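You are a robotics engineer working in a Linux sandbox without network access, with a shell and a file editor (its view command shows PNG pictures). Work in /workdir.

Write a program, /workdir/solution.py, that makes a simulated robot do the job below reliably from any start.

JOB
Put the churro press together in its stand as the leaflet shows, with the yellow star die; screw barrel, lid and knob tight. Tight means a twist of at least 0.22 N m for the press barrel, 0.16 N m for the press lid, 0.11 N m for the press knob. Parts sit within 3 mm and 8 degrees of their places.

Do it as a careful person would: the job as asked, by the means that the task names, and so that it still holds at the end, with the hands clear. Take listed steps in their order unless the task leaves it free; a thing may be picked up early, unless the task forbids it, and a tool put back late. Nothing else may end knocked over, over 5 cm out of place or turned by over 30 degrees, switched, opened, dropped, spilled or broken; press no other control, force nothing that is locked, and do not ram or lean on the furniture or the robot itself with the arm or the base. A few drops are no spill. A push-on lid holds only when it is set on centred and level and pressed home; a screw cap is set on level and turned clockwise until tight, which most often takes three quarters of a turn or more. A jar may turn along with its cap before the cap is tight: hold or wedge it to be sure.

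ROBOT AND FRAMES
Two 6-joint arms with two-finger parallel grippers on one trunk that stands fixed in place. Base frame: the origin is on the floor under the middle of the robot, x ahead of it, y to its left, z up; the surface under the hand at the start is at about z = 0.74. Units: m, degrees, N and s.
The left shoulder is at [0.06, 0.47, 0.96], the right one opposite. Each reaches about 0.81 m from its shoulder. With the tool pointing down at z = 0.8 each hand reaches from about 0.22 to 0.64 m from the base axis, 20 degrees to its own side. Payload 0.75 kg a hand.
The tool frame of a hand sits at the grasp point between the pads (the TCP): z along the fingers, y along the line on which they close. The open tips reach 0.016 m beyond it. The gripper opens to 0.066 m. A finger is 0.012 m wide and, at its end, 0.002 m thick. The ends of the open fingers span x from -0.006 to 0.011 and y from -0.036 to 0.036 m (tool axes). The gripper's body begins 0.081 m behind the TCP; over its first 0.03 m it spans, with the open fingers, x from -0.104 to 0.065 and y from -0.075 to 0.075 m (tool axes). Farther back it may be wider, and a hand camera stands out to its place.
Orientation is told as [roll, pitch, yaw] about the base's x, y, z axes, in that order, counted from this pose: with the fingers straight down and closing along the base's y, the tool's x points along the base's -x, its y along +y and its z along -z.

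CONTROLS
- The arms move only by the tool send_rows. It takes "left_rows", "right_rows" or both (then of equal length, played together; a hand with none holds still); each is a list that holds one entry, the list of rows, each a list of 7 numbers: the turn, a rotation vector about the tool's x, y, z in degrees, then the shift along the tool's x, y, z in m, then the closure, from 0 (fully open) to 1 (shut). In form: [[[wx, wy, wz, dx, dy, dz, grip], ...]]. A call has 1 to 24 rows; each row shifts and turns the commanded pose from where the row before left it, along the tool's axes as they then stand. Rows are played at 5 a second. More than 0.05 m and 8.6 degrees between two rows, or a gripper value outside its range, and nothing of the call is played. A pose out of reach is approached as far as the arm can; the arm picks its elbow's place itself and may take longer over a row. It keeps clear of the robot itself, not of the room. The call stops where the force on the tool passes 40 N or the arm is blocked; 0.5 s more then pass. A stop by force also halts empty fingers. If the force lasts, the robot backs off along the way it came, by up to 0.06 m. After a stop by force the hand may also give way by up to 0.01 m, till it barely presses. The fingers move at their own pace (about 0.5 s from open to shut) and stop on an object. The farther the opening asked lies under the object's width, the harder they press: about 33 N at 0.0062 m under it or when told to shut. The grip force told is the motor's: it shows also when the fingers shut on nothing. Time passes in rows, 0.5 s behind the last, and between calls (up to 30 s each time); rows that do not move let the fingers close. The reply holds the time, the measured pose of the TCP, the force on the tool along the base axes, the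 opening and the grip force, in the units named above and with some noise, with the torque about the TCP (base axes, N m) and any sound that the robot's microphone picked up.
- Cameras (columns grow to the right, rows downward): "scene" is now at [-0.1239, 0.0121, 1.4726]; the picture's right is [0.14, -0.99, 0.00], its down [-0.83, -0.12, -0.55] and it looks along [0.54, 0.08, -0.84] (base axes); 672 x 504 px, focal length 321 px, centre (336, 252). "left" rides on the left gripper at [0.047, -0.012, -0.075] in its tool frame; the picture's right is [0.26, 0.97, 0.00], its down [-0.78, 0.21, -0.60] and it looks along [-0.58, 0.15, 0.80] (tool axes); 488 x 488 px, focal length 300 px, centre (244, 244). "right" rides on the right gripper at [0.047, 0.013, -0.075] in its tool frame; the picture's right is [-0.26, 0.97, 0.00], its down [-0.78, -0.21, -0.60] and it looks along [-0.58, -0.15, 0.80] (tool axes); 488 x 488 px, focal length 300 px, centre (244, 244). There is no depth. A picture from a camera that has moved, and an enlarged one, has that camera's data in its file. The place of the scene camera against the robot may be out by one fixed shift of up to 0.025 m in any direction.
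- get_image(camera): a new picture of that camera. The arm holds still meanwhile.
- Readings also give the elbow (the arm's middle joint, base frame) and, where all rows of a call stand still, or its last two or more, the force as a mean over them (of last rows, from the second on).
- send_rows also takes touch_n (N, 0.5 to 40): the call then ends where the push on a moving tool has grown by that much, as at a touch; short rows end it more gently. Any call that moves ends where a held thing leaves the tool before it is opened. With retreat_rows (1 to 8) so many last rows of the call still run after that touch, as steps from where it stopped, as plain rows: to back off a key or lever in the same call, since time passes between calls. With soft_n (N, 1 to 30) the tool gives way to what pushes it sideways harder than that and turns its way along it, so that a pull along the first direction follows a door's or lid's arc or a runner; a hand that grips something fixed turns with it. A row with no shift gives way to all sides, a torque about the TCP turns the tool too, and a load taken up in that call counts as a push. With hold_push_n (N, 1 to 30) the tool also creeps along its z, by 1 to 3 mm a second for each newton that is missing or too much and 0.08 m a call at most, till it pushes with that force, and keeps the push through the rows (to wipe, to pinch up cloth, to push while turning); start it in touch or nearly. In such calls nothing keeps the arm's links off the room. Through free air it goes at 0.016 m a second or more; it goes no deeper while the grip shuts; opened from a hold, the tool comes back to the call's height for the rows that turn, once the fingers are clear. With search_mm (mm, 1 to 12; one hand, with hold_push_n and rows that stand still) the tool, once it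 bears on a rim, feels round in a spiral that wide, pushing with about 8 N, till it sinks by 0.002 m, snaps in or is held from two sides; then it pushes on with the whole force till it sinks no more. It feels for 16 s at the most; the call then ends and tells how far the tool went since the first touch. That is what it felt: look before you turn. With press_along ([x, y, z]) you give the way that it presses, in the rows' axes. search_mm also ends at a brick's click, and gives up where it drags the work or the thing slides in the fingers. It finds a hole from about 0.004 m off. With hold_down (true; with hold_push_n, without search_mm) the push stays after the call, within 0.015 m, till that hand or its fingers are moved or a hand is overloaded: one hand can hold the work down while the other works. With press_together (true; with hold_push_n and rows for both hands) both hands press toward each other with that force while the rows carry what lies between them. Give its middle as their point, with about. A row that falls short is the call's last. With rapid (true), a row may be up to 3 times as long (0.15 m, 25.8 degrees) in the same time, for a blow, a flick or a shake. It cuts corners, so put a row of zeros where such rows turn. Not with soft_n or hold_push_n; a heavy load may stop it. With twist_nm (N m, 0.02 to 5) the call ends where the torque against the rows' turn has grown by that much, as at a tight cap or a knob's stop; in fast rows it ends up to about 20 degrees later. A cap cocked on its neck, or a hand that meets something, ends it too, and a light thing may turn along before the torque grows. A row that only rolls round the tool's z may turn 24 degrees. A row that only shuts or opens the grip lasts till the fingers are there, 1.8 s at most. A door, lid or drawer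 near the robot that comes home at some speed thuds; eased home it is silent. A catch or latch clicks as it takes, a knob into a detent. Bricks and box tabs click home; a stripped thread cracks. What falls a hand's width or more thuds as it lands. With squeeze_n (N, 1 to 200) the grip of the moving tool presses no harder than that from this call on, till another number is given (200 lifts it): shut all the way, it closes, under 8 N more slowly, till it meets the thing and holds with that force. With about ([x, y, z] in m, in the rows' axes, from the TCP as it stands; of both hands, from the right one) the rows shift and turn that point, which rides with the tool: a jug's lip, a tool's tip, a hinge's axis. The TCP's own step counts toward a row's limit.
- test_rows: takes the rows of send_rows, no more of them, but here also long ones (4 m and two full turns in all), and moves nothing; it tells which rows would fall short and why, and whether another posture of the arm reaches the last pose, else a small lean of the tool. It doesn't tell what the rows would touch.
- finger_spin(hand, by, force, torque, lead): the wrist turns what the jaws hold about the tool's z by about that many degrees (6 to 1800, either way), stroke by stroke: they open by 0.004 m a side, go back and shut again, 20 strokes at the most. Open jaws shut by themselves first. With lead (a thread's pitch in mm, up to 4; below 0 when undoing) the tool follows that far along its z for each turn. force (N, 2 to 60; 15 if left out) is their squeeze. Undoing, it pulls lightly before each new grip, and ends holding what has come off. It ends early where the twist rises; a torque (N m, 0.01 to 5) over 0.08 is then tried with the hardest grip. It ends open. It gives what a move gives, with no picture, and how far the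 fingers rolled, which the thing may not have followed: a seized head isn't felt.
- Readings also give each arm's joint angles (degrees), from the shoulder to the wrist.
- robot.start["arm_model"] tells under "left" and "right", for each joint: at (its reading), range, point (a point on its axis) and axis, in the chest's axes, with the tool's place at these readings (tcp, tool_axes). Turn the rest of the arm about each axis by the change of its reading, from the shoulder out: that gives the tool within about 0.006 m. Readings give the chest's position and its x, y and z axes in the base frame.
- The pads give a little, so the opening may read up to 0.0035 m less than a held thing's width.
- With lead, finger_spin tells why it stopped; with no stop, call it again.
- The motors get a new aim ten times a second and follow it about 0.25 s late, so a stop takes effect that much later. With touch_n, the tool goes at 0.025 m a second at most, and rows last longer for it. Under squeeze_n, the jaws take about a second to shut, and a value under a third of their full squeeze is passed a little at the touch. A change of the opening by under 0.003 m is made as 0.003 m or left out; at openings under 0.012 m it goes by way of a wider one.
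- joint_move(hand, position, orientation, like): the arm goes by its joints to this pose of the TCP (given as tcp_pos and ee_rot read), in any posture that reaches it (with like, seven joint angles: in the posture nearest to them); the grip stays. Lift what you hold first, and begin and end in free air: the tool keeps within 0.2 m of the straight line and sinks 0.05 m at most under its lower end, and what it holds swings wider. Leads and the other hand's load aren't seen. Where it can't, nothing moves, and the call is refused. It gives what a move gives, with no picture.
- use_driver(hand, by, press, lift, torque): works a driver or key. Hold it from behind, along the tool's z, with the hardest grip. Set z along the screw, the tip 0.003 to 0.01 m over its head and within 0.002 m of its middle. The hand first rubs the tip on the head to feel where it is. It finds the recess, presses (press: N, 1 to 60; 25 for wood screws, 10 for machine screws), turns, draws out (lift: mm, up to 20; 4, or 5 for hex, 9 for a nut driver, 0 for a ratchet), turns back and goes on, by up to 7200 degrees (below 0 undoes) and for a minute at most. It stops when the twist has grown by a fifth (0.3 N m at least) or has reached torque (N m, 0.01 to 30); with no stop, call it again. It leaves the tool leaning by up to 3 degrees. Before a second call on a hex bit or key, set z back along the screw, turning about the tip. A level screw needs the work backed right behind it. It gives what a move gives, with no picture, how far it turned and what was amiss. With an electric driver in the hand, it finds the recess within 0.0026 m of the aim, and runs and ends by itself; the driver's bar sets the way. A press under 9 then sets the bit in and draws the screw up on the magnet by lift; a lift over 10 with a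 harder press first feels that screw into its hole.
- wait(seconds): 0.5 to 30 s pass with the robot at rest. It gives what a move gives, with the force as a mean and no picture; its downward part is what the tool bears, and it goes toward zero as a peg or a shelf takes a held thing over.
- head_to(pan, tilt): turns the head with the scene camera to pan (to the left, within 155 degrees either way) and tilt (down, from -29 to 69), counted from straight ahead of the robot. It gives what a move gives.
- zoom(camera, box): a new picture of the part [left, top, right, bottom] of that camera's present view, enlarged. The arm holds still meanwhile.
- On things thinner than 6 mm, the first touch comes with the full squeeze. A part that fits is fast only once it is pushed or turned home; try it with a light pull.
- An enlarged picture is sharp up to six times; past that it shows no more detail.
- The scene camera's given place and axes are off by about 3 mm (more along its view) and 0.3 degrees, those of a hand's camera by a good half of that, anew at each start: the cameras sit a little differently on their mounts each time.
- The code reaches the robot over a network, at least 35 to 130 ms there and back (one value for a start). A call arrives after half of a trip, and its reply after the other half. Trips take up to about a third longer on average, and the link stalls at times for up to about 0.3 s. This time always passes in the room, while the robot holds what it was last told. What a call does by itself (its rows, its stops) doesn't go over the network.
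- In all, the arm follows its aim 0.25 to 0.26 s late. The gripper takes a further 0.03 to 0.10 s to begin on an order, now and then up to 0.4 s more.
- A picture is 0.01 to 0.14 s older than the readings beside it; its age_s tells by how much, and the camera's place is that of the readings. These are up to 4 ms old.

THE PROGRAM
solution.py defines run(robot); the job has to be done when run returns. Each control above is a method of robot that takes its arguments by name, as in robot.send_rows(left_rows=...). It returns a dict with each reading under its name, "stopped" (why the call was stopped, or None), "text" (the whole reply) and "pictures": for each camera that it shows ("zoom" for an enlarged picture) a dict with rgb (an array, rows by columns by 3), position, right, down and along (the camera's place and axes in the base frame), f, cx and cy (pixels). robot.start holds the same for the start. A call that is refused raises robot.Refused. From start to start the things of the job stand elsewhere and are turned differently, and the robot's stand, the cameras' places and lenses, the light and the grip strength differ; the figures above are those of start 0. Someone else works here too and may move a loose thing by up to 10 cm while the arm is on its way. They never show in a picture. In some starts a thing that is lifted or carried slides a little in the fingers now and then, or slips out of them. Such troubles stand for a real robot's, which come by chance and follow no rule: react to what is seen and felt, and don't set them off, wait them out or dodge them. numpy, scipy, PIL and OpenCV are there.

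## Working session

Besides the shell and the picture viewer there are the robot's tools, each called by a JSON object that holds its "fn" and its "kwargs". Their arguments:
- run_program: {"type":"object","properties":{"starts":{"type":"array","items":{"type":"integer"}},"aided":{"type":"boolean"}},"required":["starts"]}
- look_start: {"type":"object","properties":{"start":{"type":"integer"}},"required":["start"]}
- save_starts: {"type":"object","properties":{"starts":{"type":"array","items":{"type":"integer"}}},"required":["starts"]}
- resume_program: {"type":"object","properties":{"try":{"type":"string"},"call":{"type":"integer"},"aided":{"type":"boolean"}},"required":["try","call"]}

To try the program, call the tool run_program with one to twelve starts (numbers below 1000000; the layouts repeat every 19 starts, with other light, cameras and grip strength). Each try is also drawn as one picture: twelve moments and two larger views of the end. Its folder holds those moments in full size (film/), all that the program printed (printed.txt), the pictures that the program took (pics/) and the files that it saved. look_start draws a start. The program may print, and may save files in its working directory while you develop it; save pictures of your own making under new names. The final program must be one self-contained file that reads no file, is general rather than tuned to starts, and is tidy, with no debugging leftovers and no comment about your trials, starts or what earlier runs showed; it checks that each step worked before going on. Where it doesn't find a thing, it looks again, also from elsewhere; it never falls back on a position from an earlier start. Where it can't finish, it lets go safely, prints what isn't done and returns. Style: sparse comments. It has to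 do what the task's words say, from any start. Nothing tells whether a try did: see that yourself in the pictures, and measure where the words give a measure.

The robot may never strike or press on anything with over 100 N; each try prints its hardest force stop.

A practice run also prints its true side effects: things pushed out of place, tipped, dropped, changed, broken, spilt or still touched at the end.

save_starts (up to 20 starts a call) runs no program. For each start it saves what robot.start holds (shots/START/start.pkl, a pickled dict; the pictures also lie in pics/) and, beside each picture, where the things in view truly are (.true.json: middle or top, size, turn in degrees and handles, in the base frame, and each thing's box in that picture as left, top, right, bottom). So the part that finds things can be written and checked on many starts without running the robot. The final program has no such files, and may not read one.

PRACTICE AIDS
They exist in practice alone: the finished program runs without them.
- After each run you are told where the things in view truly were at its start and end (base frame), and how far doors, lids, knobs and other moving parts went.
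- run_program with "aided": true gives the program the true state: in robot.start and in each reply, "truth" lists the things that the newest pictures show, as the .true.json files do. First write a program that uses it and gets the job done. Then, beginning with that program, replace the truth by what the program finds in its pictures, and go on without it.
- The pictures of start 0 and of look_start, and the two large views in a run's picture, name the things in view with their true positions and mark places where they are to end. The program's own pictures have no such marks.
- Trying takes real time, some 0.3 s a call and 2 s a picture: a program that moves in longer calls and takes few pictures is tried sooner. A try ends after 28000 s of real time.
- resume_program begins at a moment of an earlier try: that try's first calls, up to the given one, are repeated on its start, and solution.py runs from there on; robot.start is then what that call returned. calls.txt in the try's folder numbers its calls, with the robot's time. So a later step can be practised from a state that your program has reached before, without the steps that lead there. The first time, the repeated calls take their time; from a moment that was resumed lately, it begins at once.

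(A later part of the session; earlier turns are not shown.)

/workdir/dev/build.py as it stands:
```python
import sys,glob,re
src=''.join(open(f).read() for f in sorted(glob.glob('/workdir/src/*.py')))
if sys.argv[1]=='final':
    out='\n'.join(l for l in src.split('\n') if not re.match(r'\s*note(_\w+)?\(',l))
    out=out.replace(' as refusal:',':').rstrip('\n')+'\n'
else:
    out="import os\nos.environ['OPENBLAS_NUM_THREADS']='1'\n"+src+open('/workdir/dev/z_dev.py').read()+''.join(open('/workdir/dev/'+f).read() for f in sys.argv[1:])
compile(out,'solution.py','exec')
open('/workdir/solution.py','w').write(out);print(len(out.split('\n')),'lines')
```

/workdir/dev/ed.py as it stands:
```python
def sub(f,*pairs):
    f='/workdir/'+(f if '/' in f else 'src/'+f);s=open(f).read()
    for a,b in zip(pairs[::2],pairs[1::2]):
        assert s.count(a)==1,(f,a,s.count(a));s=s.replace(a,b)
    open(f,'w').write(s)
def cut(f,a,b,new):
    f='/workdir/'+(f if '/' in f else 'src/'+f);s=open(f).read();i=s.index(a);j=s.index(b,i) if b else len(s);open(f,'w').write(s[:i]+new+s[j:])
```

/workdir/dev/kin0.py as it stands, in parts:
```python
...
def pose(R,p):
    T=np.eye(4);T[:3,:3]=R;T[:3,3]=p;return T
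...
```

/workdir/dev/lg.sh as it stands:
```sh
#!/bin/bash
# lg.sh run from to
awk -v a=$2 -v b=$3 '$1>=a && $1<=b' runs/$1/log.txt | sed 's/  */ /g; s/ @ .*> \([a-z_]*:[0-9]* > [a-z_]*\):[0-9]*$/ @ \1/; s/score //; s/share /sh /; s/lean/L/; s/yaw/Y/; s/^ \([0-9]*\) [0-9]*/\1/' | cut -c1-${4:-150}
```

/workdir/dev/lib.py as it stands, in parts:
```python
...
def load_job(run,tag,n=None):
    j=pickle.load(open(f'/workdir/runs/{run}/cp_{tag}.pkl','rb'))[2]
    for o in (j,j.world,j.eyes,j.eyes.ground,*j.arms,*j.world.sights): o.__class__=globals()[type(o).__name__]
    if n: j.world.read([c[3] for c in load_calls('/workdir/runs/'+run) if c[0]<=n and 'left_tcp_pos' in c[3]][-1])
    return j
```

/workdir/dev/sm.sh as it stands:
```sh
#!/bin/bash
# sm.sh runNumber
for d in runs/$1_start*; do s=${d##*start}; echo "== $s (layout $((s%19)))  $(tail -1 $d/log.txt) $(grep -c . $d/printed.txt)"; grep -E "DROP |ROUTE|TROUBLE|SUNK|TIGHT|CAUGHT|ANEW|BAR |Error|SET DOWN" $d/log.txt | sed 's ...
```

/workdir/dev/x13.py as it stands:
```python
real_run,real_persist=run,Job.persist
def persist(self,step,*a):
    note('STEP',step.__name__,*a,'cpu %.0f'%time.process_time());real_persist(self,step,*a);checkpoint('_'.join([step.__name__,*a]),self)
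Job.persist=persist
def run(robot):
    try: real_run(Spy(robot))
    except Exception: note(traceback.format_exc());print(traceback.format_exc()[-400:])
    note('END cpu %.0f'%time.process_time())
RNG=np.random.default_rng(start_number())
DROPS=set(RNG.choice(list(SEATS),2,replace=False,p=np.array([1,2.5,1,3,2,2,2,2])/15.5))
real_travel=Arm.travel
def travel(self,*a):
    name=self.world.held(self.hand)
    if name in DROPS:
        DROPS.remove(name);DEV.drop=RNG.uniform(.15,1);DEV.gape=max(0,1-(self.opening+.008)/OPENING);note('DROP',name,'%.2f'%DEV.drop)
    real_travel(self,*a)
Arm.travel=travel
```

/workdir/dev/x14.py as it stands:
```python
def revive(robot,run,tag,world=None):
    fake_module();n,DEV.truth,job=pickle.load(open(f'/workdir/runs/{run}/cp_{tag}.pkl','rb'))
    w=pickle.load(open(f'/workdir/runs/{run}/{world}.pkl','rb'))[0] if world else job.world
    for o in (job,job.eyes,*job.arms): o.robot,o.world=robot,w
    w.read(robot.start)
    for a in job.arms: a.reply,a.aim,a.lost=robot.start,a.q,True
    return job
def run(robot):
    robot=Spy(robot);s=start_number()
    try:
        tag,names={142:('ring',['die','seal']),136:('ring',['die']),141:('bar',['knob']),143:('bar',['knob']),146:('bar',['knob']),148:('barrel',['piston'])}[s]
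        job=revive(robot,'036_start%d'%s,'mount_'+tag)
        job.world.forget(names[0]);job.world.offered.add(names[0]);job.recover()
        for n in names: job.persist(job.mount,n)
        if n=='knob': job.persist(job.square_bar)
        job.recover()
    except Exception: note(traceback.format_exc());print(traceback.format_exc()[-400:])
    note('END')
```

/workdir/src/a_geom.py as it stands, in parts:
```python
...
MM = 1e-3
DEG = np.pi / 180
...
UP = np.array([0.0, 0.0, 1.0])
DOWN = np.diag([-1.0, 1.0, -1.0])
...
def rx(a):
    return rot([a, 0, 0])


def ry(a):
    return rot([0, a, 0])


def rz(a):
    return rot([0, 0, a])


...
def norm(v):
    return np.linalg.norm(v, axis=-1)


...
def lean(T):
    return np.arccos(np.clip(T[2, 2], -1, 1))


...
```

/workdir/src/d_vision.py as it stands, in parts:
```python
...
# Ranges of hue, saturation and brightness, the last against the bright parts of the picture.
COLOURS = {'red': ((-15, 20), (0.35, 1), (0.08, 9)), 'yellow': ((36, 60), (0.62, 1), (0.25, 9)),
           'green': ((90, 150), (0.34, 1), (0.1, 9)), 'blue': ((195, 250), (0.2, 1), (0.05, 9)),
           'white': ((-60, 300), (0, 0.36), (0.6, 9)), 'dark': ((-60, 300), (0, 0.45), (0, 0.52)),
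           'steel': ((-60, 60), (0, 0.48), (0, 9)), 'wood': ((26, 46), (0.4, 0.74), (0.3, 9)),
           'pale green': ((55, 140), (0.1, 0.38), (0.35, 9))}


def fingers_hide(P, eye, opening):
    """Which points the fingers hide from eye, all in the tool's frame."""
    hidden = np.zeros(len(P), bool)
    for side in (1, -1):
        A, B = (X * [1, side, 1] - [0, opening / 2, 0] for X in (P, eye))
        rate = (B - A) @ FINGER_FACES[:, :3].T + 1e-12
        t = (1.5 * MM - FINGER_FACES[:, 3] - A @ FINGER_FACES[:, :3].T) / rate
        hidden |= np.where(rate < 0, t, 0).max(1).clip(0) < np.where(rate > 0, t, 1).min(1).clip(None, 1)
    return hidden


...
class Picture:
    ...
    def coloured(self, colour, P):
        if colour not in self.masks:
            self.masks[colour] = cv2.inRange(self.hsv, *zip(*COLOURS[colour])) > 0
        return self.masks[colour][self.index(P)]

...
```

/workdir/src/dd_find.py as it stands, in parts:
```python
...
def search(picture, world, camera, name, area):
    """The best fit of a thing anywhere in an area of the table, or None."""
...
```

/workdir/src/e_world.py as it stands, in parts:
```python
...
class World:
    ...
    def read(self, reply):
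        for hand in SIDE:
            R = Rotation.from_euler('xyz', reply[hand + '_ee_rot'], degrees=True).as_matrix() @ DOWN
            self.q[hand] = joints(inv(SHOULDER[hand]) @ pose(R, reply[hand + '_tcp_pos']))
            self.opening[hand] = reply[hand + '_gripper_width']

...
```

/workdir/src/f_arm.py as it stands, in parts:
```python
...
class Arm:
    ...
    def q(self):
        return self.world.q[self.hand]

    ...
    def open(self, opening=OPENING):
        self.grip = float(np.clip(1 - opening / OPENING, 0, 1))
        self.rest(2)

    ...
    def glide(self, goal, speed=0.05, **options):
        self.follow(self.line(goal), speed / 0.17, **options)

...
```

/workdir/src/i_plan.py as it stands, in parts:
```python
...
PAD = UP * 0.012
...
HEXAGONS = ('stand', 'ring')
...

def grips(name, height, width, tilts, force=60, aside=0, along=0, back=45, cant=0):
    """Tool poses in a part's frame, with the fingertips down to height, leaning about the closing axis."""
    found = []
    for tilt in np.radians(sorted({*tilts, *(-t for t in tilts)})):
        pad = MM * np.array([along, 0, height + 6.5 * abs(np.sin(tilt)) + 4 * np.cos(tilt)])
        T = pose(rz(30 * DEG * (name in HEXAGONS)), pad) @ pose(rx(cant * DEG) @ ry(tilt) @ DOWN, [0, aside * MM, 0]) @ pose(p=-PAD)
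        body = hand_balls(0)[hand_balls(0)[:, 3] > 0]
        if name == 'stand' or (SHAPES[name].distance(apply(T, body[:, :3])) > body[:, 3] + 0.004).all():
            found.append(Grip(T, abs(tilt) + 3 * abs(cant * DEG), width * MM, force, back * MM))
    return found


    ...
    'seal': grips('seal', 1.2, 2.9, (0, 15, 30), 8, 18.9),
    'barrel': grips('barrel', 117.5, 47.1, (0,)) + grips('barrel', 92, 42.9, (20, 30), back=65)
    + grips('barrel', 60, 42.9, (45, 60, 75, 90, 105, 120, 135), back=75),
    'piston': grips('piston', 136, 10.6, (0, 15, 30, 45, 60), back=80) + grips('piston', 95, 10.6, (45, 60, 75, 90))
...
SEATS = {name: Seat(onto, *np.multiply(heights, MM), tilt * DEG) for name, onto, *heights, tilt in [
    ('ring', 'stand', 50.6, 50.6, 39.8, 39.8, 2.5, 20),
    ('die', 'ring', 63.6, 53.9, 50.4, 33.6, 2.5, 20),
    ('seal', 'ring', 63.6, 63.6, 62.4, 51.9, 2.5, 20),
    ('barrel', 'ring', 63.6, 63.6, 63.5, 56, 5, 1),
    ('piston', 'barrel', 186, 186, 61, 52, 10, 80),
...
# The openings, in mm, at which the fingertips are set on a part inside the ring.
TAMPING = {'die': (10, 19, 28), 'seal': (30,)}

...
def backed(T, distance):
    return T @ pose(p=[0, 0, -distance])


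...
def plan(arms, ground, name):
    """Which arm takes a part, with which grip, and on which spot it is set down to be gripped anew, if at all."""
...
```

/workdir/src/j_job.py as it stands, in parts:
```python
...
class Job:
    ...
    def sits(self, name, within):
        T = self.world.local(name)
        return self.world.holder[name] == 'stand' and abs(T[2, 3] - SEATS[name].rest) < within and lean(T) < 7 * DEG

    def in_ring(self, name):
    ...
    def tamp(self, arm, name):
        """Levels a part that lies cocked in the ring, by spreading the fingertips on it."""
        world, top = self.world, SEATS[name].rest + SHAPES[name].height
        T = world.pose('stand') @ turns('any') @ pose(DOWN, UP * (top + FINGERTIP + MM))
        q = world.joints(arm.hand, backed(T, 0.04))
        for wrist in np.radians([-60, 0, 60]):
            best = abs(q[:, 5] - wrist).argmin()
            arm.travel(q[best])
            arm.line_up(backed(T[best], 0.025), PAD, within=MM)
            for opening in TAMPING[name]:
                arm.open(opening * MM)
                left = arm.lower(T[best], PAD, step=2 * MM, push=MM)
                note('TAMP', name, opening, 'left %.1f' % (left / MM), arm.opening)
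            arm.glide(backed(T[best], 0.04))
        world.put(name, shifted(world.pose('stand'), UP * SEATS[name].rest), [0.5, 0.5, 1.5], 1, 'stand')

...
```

```bash
cd /workdir && export OPENBLAS_NUM_THREADS=1 && python3 - <<'E'
import re,glob,numpy as np,collections
D=collections.defaultdict(list)
for f in glob.glob('/workdir/runs/0[23]*/log.txt'):
    for l in open(f):
        m=re.search(r'SITS (\w+) \((\S+) (\S+) (\S+) lean (\S+)',l)
        if m: D[m[1]].append((np.hypot(float(m[2]),float(m[3])),float(m[4]),float(m[5])))
for k,v in D.items(): v=np.array(v);print(k,len(v),'xy',np.sort(v[:,0])[-6:].round(1),'lean',np.sort(v[:,2])[-5:],'z',np.percentile(v[:,1],[0,5,50,95,100]))
E
cat > dev/e1.py <<'E'
exec(open('/workdir/dev/ed.py').read())
cut('d_vision.py',"COLOURS = ","\n\ndef fingers_hide","""COLOURS = {
    'red': [((-15, 20), (0.35, 1), (0.08, 9))],
    'yellow': [((36, 60), (0.62, 1), (0.25, 9))],
    'green': [((90, 150), (0.34, 1), (0.1, 9))],
    'pale green': [((55, 140), (0.1, 0.38), (0.35, 9))],
    'blue': [((195, 250), (0.2, 1), (0.05, 9))],
    'white': [((-60, 300), (0, 0.36), (0.6, 9))],
    'dark': [((-60, 300), (0, 0.45), (0, 0.52))],
    'steel': [((-60, 60), (0, 0.48), (0, 9)), ((25, 45), (0, 0.6), (0, 0.75))],
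    'wood': [((26, 46), (0.4, 0.74), (0.3, 9))],
}
""")
sub('d_vision.py',"self.masks[colour] = cv2.inRange(self.hsv, *zip(*COLOURS[colour])) > 0","self.masks[colour] = np.any([cv2.inRange(self.hsv, *zip(*ranges)) for ranges in COLOURS[colour]], 0)")
sub('j_job.py',"""        return self.world.holder[name] == 'stand' and abs(T[2, 3] - SEATS[name].rest) < within and lean(T) < 7 * DEG
""","""        return (self.world.holder[name] == 'stand' and abs(T[2, 3] - SEATS[name].rest) < within
                and norm(T[:2, 3]) < 0.003 + 0.015 * T[2, 3] and lean(T) < 7 * DEG)
""","np.radians([-60, 0, 60])","np.radians([-60, 0, 60]) + arm.random.uniform(-0.5, 0.5)",
"""            arm.glide(backed(T[best], 0.04))
""","""            arm.open(0.02)
            arm.glide(backed(T[best], 0.04))
""")
sub('i_plan.py',"(10, 19, 28)","(10, 19, 28, 37)")
E
python3 dev/e1.py; python3 dev/build.py x14.py
```

```text
ring 52 xy [0.6 0.6 0.6 0.7 0.7 0.7] lean [0.2 0.2 0.2 0.2 2. ] z [38.6   39.755 40.    40.3   40.6  ]
die 64 xy [1.3 1.3 1.3 5.7 6.3 7.8] lean [ 2.2  2.2  6.2  6.4 20.7] z [32.4  33.3  33.85 40.6  43.  ]
seal 61 xy [1.2 1.3 1.4 1.5 1.6 2.5] lean [ 0.8  5.4  5.9  6.  20.8] z [49.9 51.1 52.1 55.9 58.9]
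barrel 45 xy [0.3 0.4 0.4 0.4 0.4 0.6] lean [0.3 0.3 0.3 0.3 1.7] z [55.1  55.46 56.1  56.3  56.5 ]
piston 45 xy [0.6 0.6 0.7 0.8 0.9 1.2] lean [1.5 1.7 1.8 1.9 5.1] z [49.5  49.82 52.2  52.9  57.4 ]
lid 39 xy [0.3 0.3 0.4 0.4 1.1 4.9] lean [0.2 0.2 0.3 0.4 1.9] z [177.3  177.69 177.9  178.1  178.2 ]
bar 36 xy [1.4 1.4 1.6 1.6 1.7 1.8] lean [0.6 0.6 0.6 0.7 0.7] z [221.6   221.775 222.1   222.525 222.7  ]
knob 32 xy [1.1 1.3 1.4 1.4 2.  2.1] lean [0.9 1.  1.  1.  1.2] z [237.5   237.655 237.9   238.145 238.4  ]
2136 lines
```

{"fn": "resume_program", "kwargs": {"try": "036_start142", "call": 215, "aided": true}}

```text
start 142: the program ran to its end; ended at 618 s after 211 calls; force stops 0; side effects: none; picture: runs/040_start142/film.png
truly, at the start (base frame, m): press stand middle [0.411, 0.098, 0.765], turned 86.0 degrees; nozzle ring middle [0.472, 0.307, 0.758], turned -13.0 degrees; star die middle [0.372, 0.345, 0.756], turned 134.0 degrees; sealing ring middle [0.483, 0.38, 0.756], turned -90.0 degrees; press piston middle [0.363, -0.307, 0.838], turned 71.0 degrees; handle bar middle [0.386, -0.118, 0.754], turned -87.0 degrees; press barrel middle [0.453, -0.061, 0.768], turned -114.0 degrees; press lid middle [0.476, -0.17, 0.757], turned -132.0 degrees; press knob middle [0.445, -0.292, 0.753], turned 40.0 degrees; flat die middle [0.393, 0.25, 0.758], turned -90.0 degrees; barrel tray middle [0.438, -0.15, 0.749], turned -90.0 degrees; nozzle tray middle [0.438, 0.33, 0.749], turned -90.0 degrees; round die middle [0.393, 0.41, 0.758], turned -90.0 degrees
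truly, at the end (base frame, m): press stand middle [0.323, 0.133, 0.765], turned 88.0 degrees; nozzle ring middle [0.324, 0.133, 0.792], turned -92.0 degrees; star die middle [0.325, 0.133, 0.783], turned 127.0 degrees; sealing ring middle [0.324, 0.133, 0.794], turned -151.0 degrees; press piston middle [0.363, -0.307, 0.838], turned 71.0 degrees; handle bar middle [0.386, -0.118, 0.754], turned -87.0 degrees; press barrel middle [0.453, -0.061, 0.768], turned -114.0 degrees; press lid middle [0.476, -0.17, 0.757], turned -132.0 degrees; press knob middle [0.445, -0.292, 0.753], turned 40.0 degrees; round die middle [0.394, 0.412, 0.758], turned -91.0 degrees; nozzle tray middle [0.438, 0.332, 0.749], turned -91.0 degrees; flat die middle [0.392, 0.252, 0.758], turned -90.0 degrees
Trying again: the die does not sit right.
```

{"fn": "resume_program", "kwargs": {"try": "036_start136", "call": 185, "aided": true}}

```text
start 136: the program ran to its end; ended at 559 s after 146 calls; force stops 0; side effects: none; picture: runs/041_start136/film.png
truly, at the start (base frame, m): press stand middle [0.329, -0.011, 0.765], turned -3.0 degrees; nozzle ring middle [0.452, 0.164, 0.758], turned 47.0 degrees; star die middle [0.343, 0.23, 0.758], turned -90.0 degrees; sealing ring middle [0.433, 0.28, 0.756], turned -90.0 degrees; press piston middle [0.424, -0.428, 0.838], turned -12.0 degrees; handle bar middle [0.338, -0.21, 0.754], turned -90.0 degrees; press barrel middle [0.444, -0.146, 0.811], turned -69.0 degrees; press lid middle [0.292, -0.417, 0.751], turned 98.0 degrees; press knob middle [0.479, -0.425, 0.753], turned -166.0 degrees; barrel tray middle [0.388, -0.25, 0.749], turned -90.0 degrees; flat die middle [0.343, 0.15, 0.758], turned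 -90.0 degrees; nozzle tray middle [0.388, 0.23, 0.749], turned -90.0 degrees; round die middle [0.343, 0.31, 0.758], turned -90.0 degrees; churro press leaflet middle [0.687, -0.044, 0.873], turned -93.0 degrees
truly, at the end (base frame, m): press stand middle [0.284, -0.051, 0.765], turned -4.0 degrees; nozzle ring middle [0.285, -0.051, 0.792], turned -124.0 degrees; star die middle [0.286, -0.051, 0.783], turned 77.0 degrees; sealing ring middle [0.432, 0.28, 0.756], turned -90.0 degrees; press piston middle [0.424, -0.428, 0.838], turned -12.0 degrees; handle bar middle [0.337, -0.215, 0.754], turned -89.0 degrees; press barrel middle [0.442, -0.15, 0.811], turned -69.0 degrees; press lid middle [0.292, -0.417, 0.751], turned 98.0 degrees; press knob middle [0.479, -0.425, 0.753], turned -166.0 degrees; round die middle [0.342, 0.31, 0.758], turned -90.0 degrees; barrel tray middle [0.388, -0.255, 0.749], turned -89.0 degrees; nozzle tray middle [0.386, 0.231, 0.749], turned -90.0 degrees
Trying again: the die is out of reach.
Trying again: the die is not where it was.
Trying again: the die is out of reach.
```

{"fn": "resume_program", "kwargs": {"try": "036_start148", "call": 509, "aided": true}}

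```text
start 148: the program ran to its end; ended at 1023 s after 130 calls; force stops 0; side effects: none; picture: runs/042_start148/film.png
truly, at the start (base frame, m): press stand middle [0.504, 0.001, 0.765], turned -81.0 degrees; nozzle ring middle [0.494, 0.212, 0.758], turned 95.0 degrees; star die middle [0.385, 0.23, 0.758], turned -90.0 degrees; sealing ring middle [0.475, 0.279, 0.756], turned -90.0 degrees; press piston middle [0.51, -0.424, 0.838], turned 179.0 degrees; handle bar middle [0.388, -0.21, 0.754], turned -90.0 degrees; press barrel middle [0.469, -0.174, 0.768], turned -148.0 degrees; press lid middle [0.371, -0.432, 0.751], turned -16.0 degrees; press knob middle [0.278, -0.313, 0.753], turned 152.0 degrees; flat die middle [0.384, 0.15, 0.758], turned -90.0 degrees; barrel tray middle [0.438, -0.25, 0.749], turned -90.0 degrees; nozzle tray middle [0.43, 0.229, 0.749], turned -90.0 degrees; round die middle [0.385, 0.31, 0.758], turned -90.0 degrees; churro press leaflet middle [0.733, -0.07, 0.873], turned -98.0 degrees
truly, at the end (base frame, m): press stand middle [0.281, -0.066, 0.765], turned -80.0 degrees; nozzle ring middle [0.281, -0.065, 0.792], turned 38.0 degrees; star die middle [0.28, -0.066, 0.783], turned -101.0 degrees; sealing ring middle [0.282, -0.066, 0.794], turned -69.0 degrees; press piston middle [0.281, -0.066, 0.89], turned -65.0 degrees; handle bar middle [0.388, -0.215, 0.754], turned -89.0 degrees; press barrel middle [0.281, -0.065, 0.861], turned 91.0 degrees; press lid middle [0.371, -0.432, 0.751], turned -16.0 degrees; press knob middle [0.278, -0.313, 0.753], turned 152.0 degrees; round die middle [0.386, 0.311, 0.758], turned -90.0 degrees; barrel tray middle [0.439, -0.254, 0.749], turned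 -89.0 degrees; nozzle tray middle [0.431, 0.231, 0.749], turned -90.0 degrees
```

{"fn": "resume_program", "kwargs": {"try": "036_start143", "call": 857, "aided": true}}

```text
start 143: the program ran to its end; ended at 1716 s after 363 calls; force stops 0; side effects: none; picture: runs/043_start143/film.png
truly, at the start (base frame, m): press stand middle [0.341, 0.147, 0.765], turned -69.0 degrees; nozzle ring middle [0.383, 0.32, 0.758], turned -90.0 degrees; star die middle [0.293, 0.38, 0.758], turned -90.0 degrees; sealing ring middle [0.383, 0.43, 0.756], turned -90.0 degrees; press piston middle [0.208, -0.12, 0.838], turned -11.0 degrees; handle bar middle [0.226, 0.018, 0.748], turned -89.0 degrees; press barrel middle [0.317, -0.01, 0.768], turned 172.0 degrees; press lid middle [0.383, -0.1, 0.757], turned -90.0 degrees; press knob middle [0.42, -0.216, 0.759], turned 155.0 degrees; flat die middle [0.293, 0.3, 0.758], turned -90.0 degrees; barrel tray middle [0.338, -0.1, 0.749], turned -90.0 degrees; nozzle tray middle [0.338, 0.38, 0.749], turned -90.0 degrees; churro press leaflet middle [0.638, 0.14, 0.873], turned -90.0 degrees; round die middle [0.293, 0.46, 0.758], turned -90.0 degrees
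truly, at the end (base frame, m): press stand middle [0.341, 0.147, 0.765], turned -69.0 degrees; nozzle ring middle [0.341, 0.147, 0.792], turned -131.0 degrees; star die middle [0.341, 0.148, 0.783], turned -122.0 degrees; sealing ring middle [0.341, 0.147, 0.794], turned -139.0 degrees; handle bar middle [0.341, 0.148, 0.97], turned 112.0 degrees; press barrel middle [0.341, 0.147, 0.861], turned 54.0 degrees; press lid middle [0.341, 0.147, 0.929], turned 146.0 degrees; press knob middle [0.341, 0.148, 0.991], turned 172.0 degrees; round die middle [0.293, 0.46, 0.758], turned -90.0 degrees; nozzle tray middle [0.338, 0.38, 0.749], turned -90.0 degrees; flat die middle [0.293, 0.3, 0.758], turned -90.0 degrees; yellow t-shirt middle [0.591, 0.618, 0.777], its own corners (two of the hem, then the upper outer ends) [[0.588, 0.622, 0.769], [0.597, 0.613, 0.746], [0.613, 0.687, 0.746], [0.602, 0.538, 0.766]], the middle of its top edge [0.653, 0.622, 0.75], 21% lying open
```

```bash
cd /workdir; dev/sm.sh 042; dev/sm.sh 043; dev/lg.sh 043_start143 0 400 | grep -B3 CAUGHT;  dev/lg.sh 036_start140 322 334 170; dev/lg.sh 036_start140 0 2000 170 | grep -B12 "SUNK piston left 135" | cut -c1-130
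```

```text
== 148 (layout 15)   130  1023 END 0
50 relay;121 piston -2.9;
== 143 (layout 10)   363  1716 END 0
47 relay;99 knob -0.1;103 CAUGHT True;300 TIGHT knob;311 BAR askew -50.0;335 BAR askew 13.4;356 BAR askew 0.8;
99 SUNK knob left -0.1 (-0.8 0.0 243.9 L 0.4 Y -90)
102 see bar scene 0.94 sh 0.81 chi 0.6 [ 0.58 -0.06 3.57 0.34 -0.08 -0.95] (340.0 146.1 978.1 L 0.6 Y 111)
103 see bar left 0.79 sh 0.43 chi 0.5 [ 0.45 0.20 -0.32 -0.02 0.01 -0.05] (340.2 146.2 978.0 L 0.6 Y 111)
103 CAUGHT True (-0.8 0.7 237.9 L 0.6 Y -1) TRUE@103 [0.341, 0.146, 0.986] y-69 t1
322 variants 0.47 -> 0.95 sh 0.91
322 see barrel left 0.95 sh 0.91 chi 150.7 [-0.36 -0.72 -6.30 -0.34 0.30 0.00] (284.1 61.7 816.6 L 0.4 Y -32)
323 see barrel scene 0.89 sh 0.61 chi 0.2 [-0.03 -0.07 -0.14 0.01 0.00 -0.00] (284.1 61.6 816.5 L 0.4 Y -32)
323 in hand barrel 44.7 (0.3 -0.2 -139.4 L 0.2 Y -105) TRUE@323 [0.284, 0.063, 0.881] y58 t0
325 line up [ 0.63 -0.00 -3.09 -0.07 -0.02 -0.00]
326 line up [-0.49 -0.90 -5.38 -0.52 -0.18 0.43]
327 line up [ 0.36 -0.75 -4.78 -0.62 -0.15 0.43]
328 line up [-1.89 1.50 -5.58 0.23 0.31 -0.09]
329 line up [ 2.04 -0.82 -3.97 0.10 0.24 -0.11]
330 line up [-1.32 0.34 -5.58 0.33 0.28 -0.10]
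331 STOP left stopped in row 8 (left hand): the held thing left the tool; the commanded pose is now the measured one left joints allow a turn about the tool's z of: [310.
332 regained [0. 1.02 0.35 0. 0. 0. ]
332 TROUBLE the left arm was stopped @ line_up:1079 > play
584 see piston right 0.83 sh 0.19 chi 193.0 [-3.83 10.38 1.10 3.83 1.60 -0.12] (284.5 70.4 937.4 L 3.1 Y -62)
585 variants 0.32 -> 0.81 sh 0.94
585 see piston scene 0.81 sh 0.94 chi 50.3 [-0.14 13.49 1.64 5.55 -1.20 -0.15] (284.4 83.9 939.0 L 8.0 Y -62)
585 in hand piston 9.9 (-81.4 2.6 -128.8 L 36.2 Y -145) TRUE@585 [0.288, 0.072, 1.031] y170 t8
587 line up [-1.88 2.28 5.36 0.95 -0.00 -0.38]
588 line up [-3.96 0.58 5.05 1.18 0.07 0.25]
589 line up [ 2.43 -0.79 2.38 -0.13 -0.05 -0.03]
590 line up [-1.02 -0.12 0.63 -0.15 -0.12 -0.21]
591 line up [-0.23 0.19 0.45 -0.14 -0.13 -0.11]
592 lower [-0.54 -0.82 -3.52 -0.45 -0.06 -0.13] pushed 3.5 [12.5, 22.0, 10.4]
593 lower [-0.47 -1.59 -3.51 -0.85 0.01 -0.05] pushed 7.0 [12.0, 21.6, 10.5]
594 lower [-0.39 -1.40 -3.39 -1.27 0.23 -0.14] pushed 10.4 [11.0, 21.0, 11.6]
594 SUNK piston left 135.4 (1.3 -0.5 196.4 L 1.3 Y -165)
```

```bash
cd /workdir && python3 - <<'E'
import re,glob,numpy as np,collections
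for f in sorted(glob.glob('/workdir/runs/0[123]*/log.txt')):
    L=open(f).read().split('\n');hist=[];name=None;drop=False
    for l in L:
        m=re.search(r'CLOSED (\w+) (\S+)',l)
        if m: name=m[1];hist=['@%s w%s'%(l.split()[0],m[2])];drop=False
        if 'DROP ' in l: drop=True
        m=re.search(r'in hand (\w+) (\S+) \((\S+) (\S+) (\S+) lean (\S+)',l)
        if m: hist.append('@%s w%s z%s L%s'%(l.split()[0],m[2],m[5],m[6]))
        if 'STOP' in l and 'left the tool' in l and not drop: print('OUT  ',f[14:27],name,hist,'@'+l.split()[0]);hist=[]
        if 'SUNK' in l or 'LANDED' in l:
            z=[float(h.split(' z')[1].split()[0]) for h in hist[1:]]
            if z and np.ptp(z)>3: print('slide',f[14:27],name,hist[:4])
            hist=hist[:1]
E
```

```text
OUT   019_start22/l knob ['@1231 w28.2'] @1233
slide 022_start12/l ring ['@116 w50.0', '@118 w50.0 z-29.4 L0.4', '@125 w50.0 z-34.4 L3.2']
slide 022_start12/l lid ['@702 w54.7', '@704 w54.7 z-15.8 L0.3', '@712 w54.4 z-20.6 L2.6']
OUT   022_start5/lo barrel ['@217 w45.6'] @218
OUT   026_start57/l barrel ['@380 w46.2'] @428
slide 028_start66/l piston ['@442 w9.7', '@444 w9.7 z-78.8 L60.1', '@451 w9.7 z-89.8 L58.1']
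slide 028_start72/l ring ['@129 w50.0', '@131 w50.0 z-28.0 L0.4', '@137 w50.0 z-31.1 L3.3']
OUT   028_start72/l barrel ['@317 w44.8', '@350 w44.8 z-135.4 L1.1'] @356
OUT   028_start73/l bar ['@716 w20.7', '@718 w20.7 z-30.2 L14.0'] @719
OUT   029_start104/ barrel ['@293 w41.1', '@295 w41.1 z-44.8 L61.6'] @296
slide 029_start104/ bar ['@856 w20.8', '@858 w20.8 z-42.4 L30.0', '@864 w20.8 z-45.9 L37.6']
slide 029_start112/ barrel ['@312 w46.1', '@314 w46.1 z-133.0 L0.4', '@322 w45.8 z-136.2 L0.6']
OUT   029_start96/l die ['@196 w39.2', '@198 w39.2 z-29.9 L0.4'] @199
OUT   029_start97/l barrel ['@419 w44.8', '@421 w44.8 z-132.6 L1.0'] @422
OUT   030_start110/ seal ['@26 w4.3'] @27
OUT   031_start106/ die ['@315 w39.1'] @316
slide 031_start114/ ring ['@130 w49.9', '@132 w49.9 z-28.3 L0.8', '@137 w49.9 z-31.4 L2.7']
OUT   031_start126/ lid ['@696 w54.5', '@698 w54.5 z-21.7 L29.0'] @699
OUT   031_start126/ lid ['@826 w54.1', '@828 w54.2 z-19.7 L22.5'] @830
slide 031_start130/ ring ['@132 w50.0', '@134 w50.0 z-28.8 L0.8', '@139 w50.0 z-32.7 L3.0']
OUT   031_start130/ barrel ['@295 w41.3'] @296
slide 036_start135/ barrel ['@346 w44.8', '@348 w44.8 z-131.7 L0.6', '@356 w44.8 z-135.2 L0.2']
slide 036_start136/ piston ['@513 w9.9', '@515 w9.9 z-149.7 L14.7', '@523 w9.9 z-154.5 L15.2']
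OUT   036_start140/ barrel ['@313 w44.7', '@315 w44.7 z-133.0 L0.4', '@323 w44.7 z-139.4 L0.2'] @331
slide 036_start140/ barrel ['@408 w44.9', '@410 w44.8 z-132.7 L0.8', '@418 w44.7 z-138.5 L0.8']
slide 036_start140/ piston ['@577 w9.9', '@579 w9.9 z-114.2 L45.6', '@585 w9.9 z-128.8 L36.2']
slide 036_start143/ ring ['@84 w49.9', '@86 w49.9 z-30.9 L0.2', '@91 w49.9 z-34.0 L1.4']
OUT   036_start143/ barrel ['@265 w40.9'] @266
slide 036_start143/ bar ['@791 w22.8', '@793 w21.2 z-24.3 L5.7', '@799 w20.9 z-27.6 L4.2']
OUT   036_start143/ knob ['@887 w30.1'] @892
slide 036_start144/ barrel ['@874 w44.8', '@876 w44.8 z-132.7 L0.8', '@884 w44.8 z-138.4 L0.3']
slide 036_start144/ bar ['@1639 w20.9', '@1641 w20.9 z-42.3 L29.8', '@1649 w20.9 z-47.6 L37.3']
OUT   036_start146/ knob ['@977 w28.1'] @1015
slide 036_start148/ barrel ['@358 w44.9', '@360 w44.9 z-132.1 L1.0', '@368 w44.9 z-141.4 L0.9']
```

```bash
cd /workdir && export OPENBLAS_NUM_THREADS=1 && cat > dev/e1.py <<'E'
exec(open('/workdir/dev/ed.py').read())
sub('i_plan.py',"back=45, cant=0):","back=45, cant=0, deeper=0):",
"""        T = pose(rz(30 * DEG * (name in HEXAGONS)), pad) @ pose(rx(cant * DEG) @ ry(tilt) @ DOWN, [0, aside * MM, 0]) @ pose(p=-PAD)
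""","""        T = pose(rz(30 * DEG * (name in HEXAGONS)), pad) @ pose(rx(cant * DEG) @ ry(tilt) @ DOWN, [0, aside * MM, 0])
        T = T @ pose(p=UP * deeper * MM - PAD)
""","""grips('barrel', 117.5, 47.1, (0,)) + grips('barrel', 92, 42.9, (20, 30), back=65)
    + grips('barrel', 60, 42.9, (45, 60, 75, 90, 105, 120, 135), back=75),""","""grips('barrel', 109.5, 47.1, (0,), back=53) + grips('barrel', 92, 42.9, (20, 30), back=65)
    + grips('barrel', 63, 42.9, (45, 60, 75, 90, 105, 120, 135), back=80, deeper=7),""")
E
python3 dev/e1.py; cat > dev/y9.py <<'E'
exec(open('/workdir/dev/lib.py').read())
for run in['036_start140','029_start104','036_start143','036_start148','031_start130','031_start126','036_start135','036_start136']:
    try: j=load_job(run,'mount_seal')
    except Exception as e: print(run,e);continue
    for a in j.arms: j.world.q[a.hand]=a.home
    print(run,[l[16:90] for l in open(f'/workdir/runs/{run}/log.txt') if 'PLAN barrel' in l][0])
    plan(j.arms,j.eyes.ground,'barrel')
E
python3 dev/y9.py; python3 dev/build.py x13.py; df -h /workdir | tail -1
```

```text
036_start140 barrel right tilt 45 cost 6.1 (direct inf, first 1.1 last 0.2) (405.0 104.
   0     0 PLAN barrel right tilt 45 cost 6.3 (direct inf, first 1.2 last 0.2) (405.0 104.0 740.0 lean 0.0 yaw 0)
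029_start104 barrel right tilt 60 cost 6.7 (direct inf, first 1.2 last 0.2) (272.0 -1.0
   0     0 PLAN barrel right tilt 60 cost 7.4 (direct inf, first 1.4 last 0.2) (272.0 -1.0 740.0 lean 0.0 yaw 0)
036_start143 barrel right tilt 60 cost 7.9 (direct inf, first 1.1 last 0.2) (429.5 65.5
   0     0 PLAN barrel right tilt 60 cost 8.1 (direct inf, first 1.3 last 0.2) (429.5 65.5 740.0 lean 0.0 yaw 0)
036_start148 barrel right tilt 75 cost 8.9 (direct inf, first 1.5 last 0.2) (275.5 -179
   0     0 PLAN barrel right tilt 75 cost 9.1 (direct inf, first 1.5 last 0.2) (275.5 -179.5 740.0 lean 0.0 yaw 0)
031_start130 barrel right tilt 45 cost 6.3 (direct inf, first 1.0 last 0.2) (401.5 104.
   0     0 PLAN barrel right tilt 45 cost 6.5 (direct inf, first 1.1 last 0.2) (401.5 72.5 740.0 lean 0.0 yaw 0)
031_start126 barrel right tilt 20 cost 4.9 (direct inf, first 0.3 last 0.4) (314.0 -144
   0     0 PLAN barrel right tilt 20 cost 4.9 (direct inf, first 0.3 last 0.4) (314.0 -144.5 740.0 lean 0.0 yaw 0)
036_start135 barrel right tilt 0 cost 0.3 (direct 0.3, first 0.0 last 0.2) 0

   0     0 PLAN barrel right tilt 0 cost 0.2 (direct 0.2, first 0.0 last 0.2) 0
036_start136 barrel right tilt 0 cost 0.2 (direct 0.2, first 0.0 last 0.2) 0

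   0     0 PLAN barrel right tilt 0 cost 0.2 (direct 0.2, first 0.0 last 0.2) 0
2136 lines
/dev/vda        252G  9.2G   72G  12% /
```

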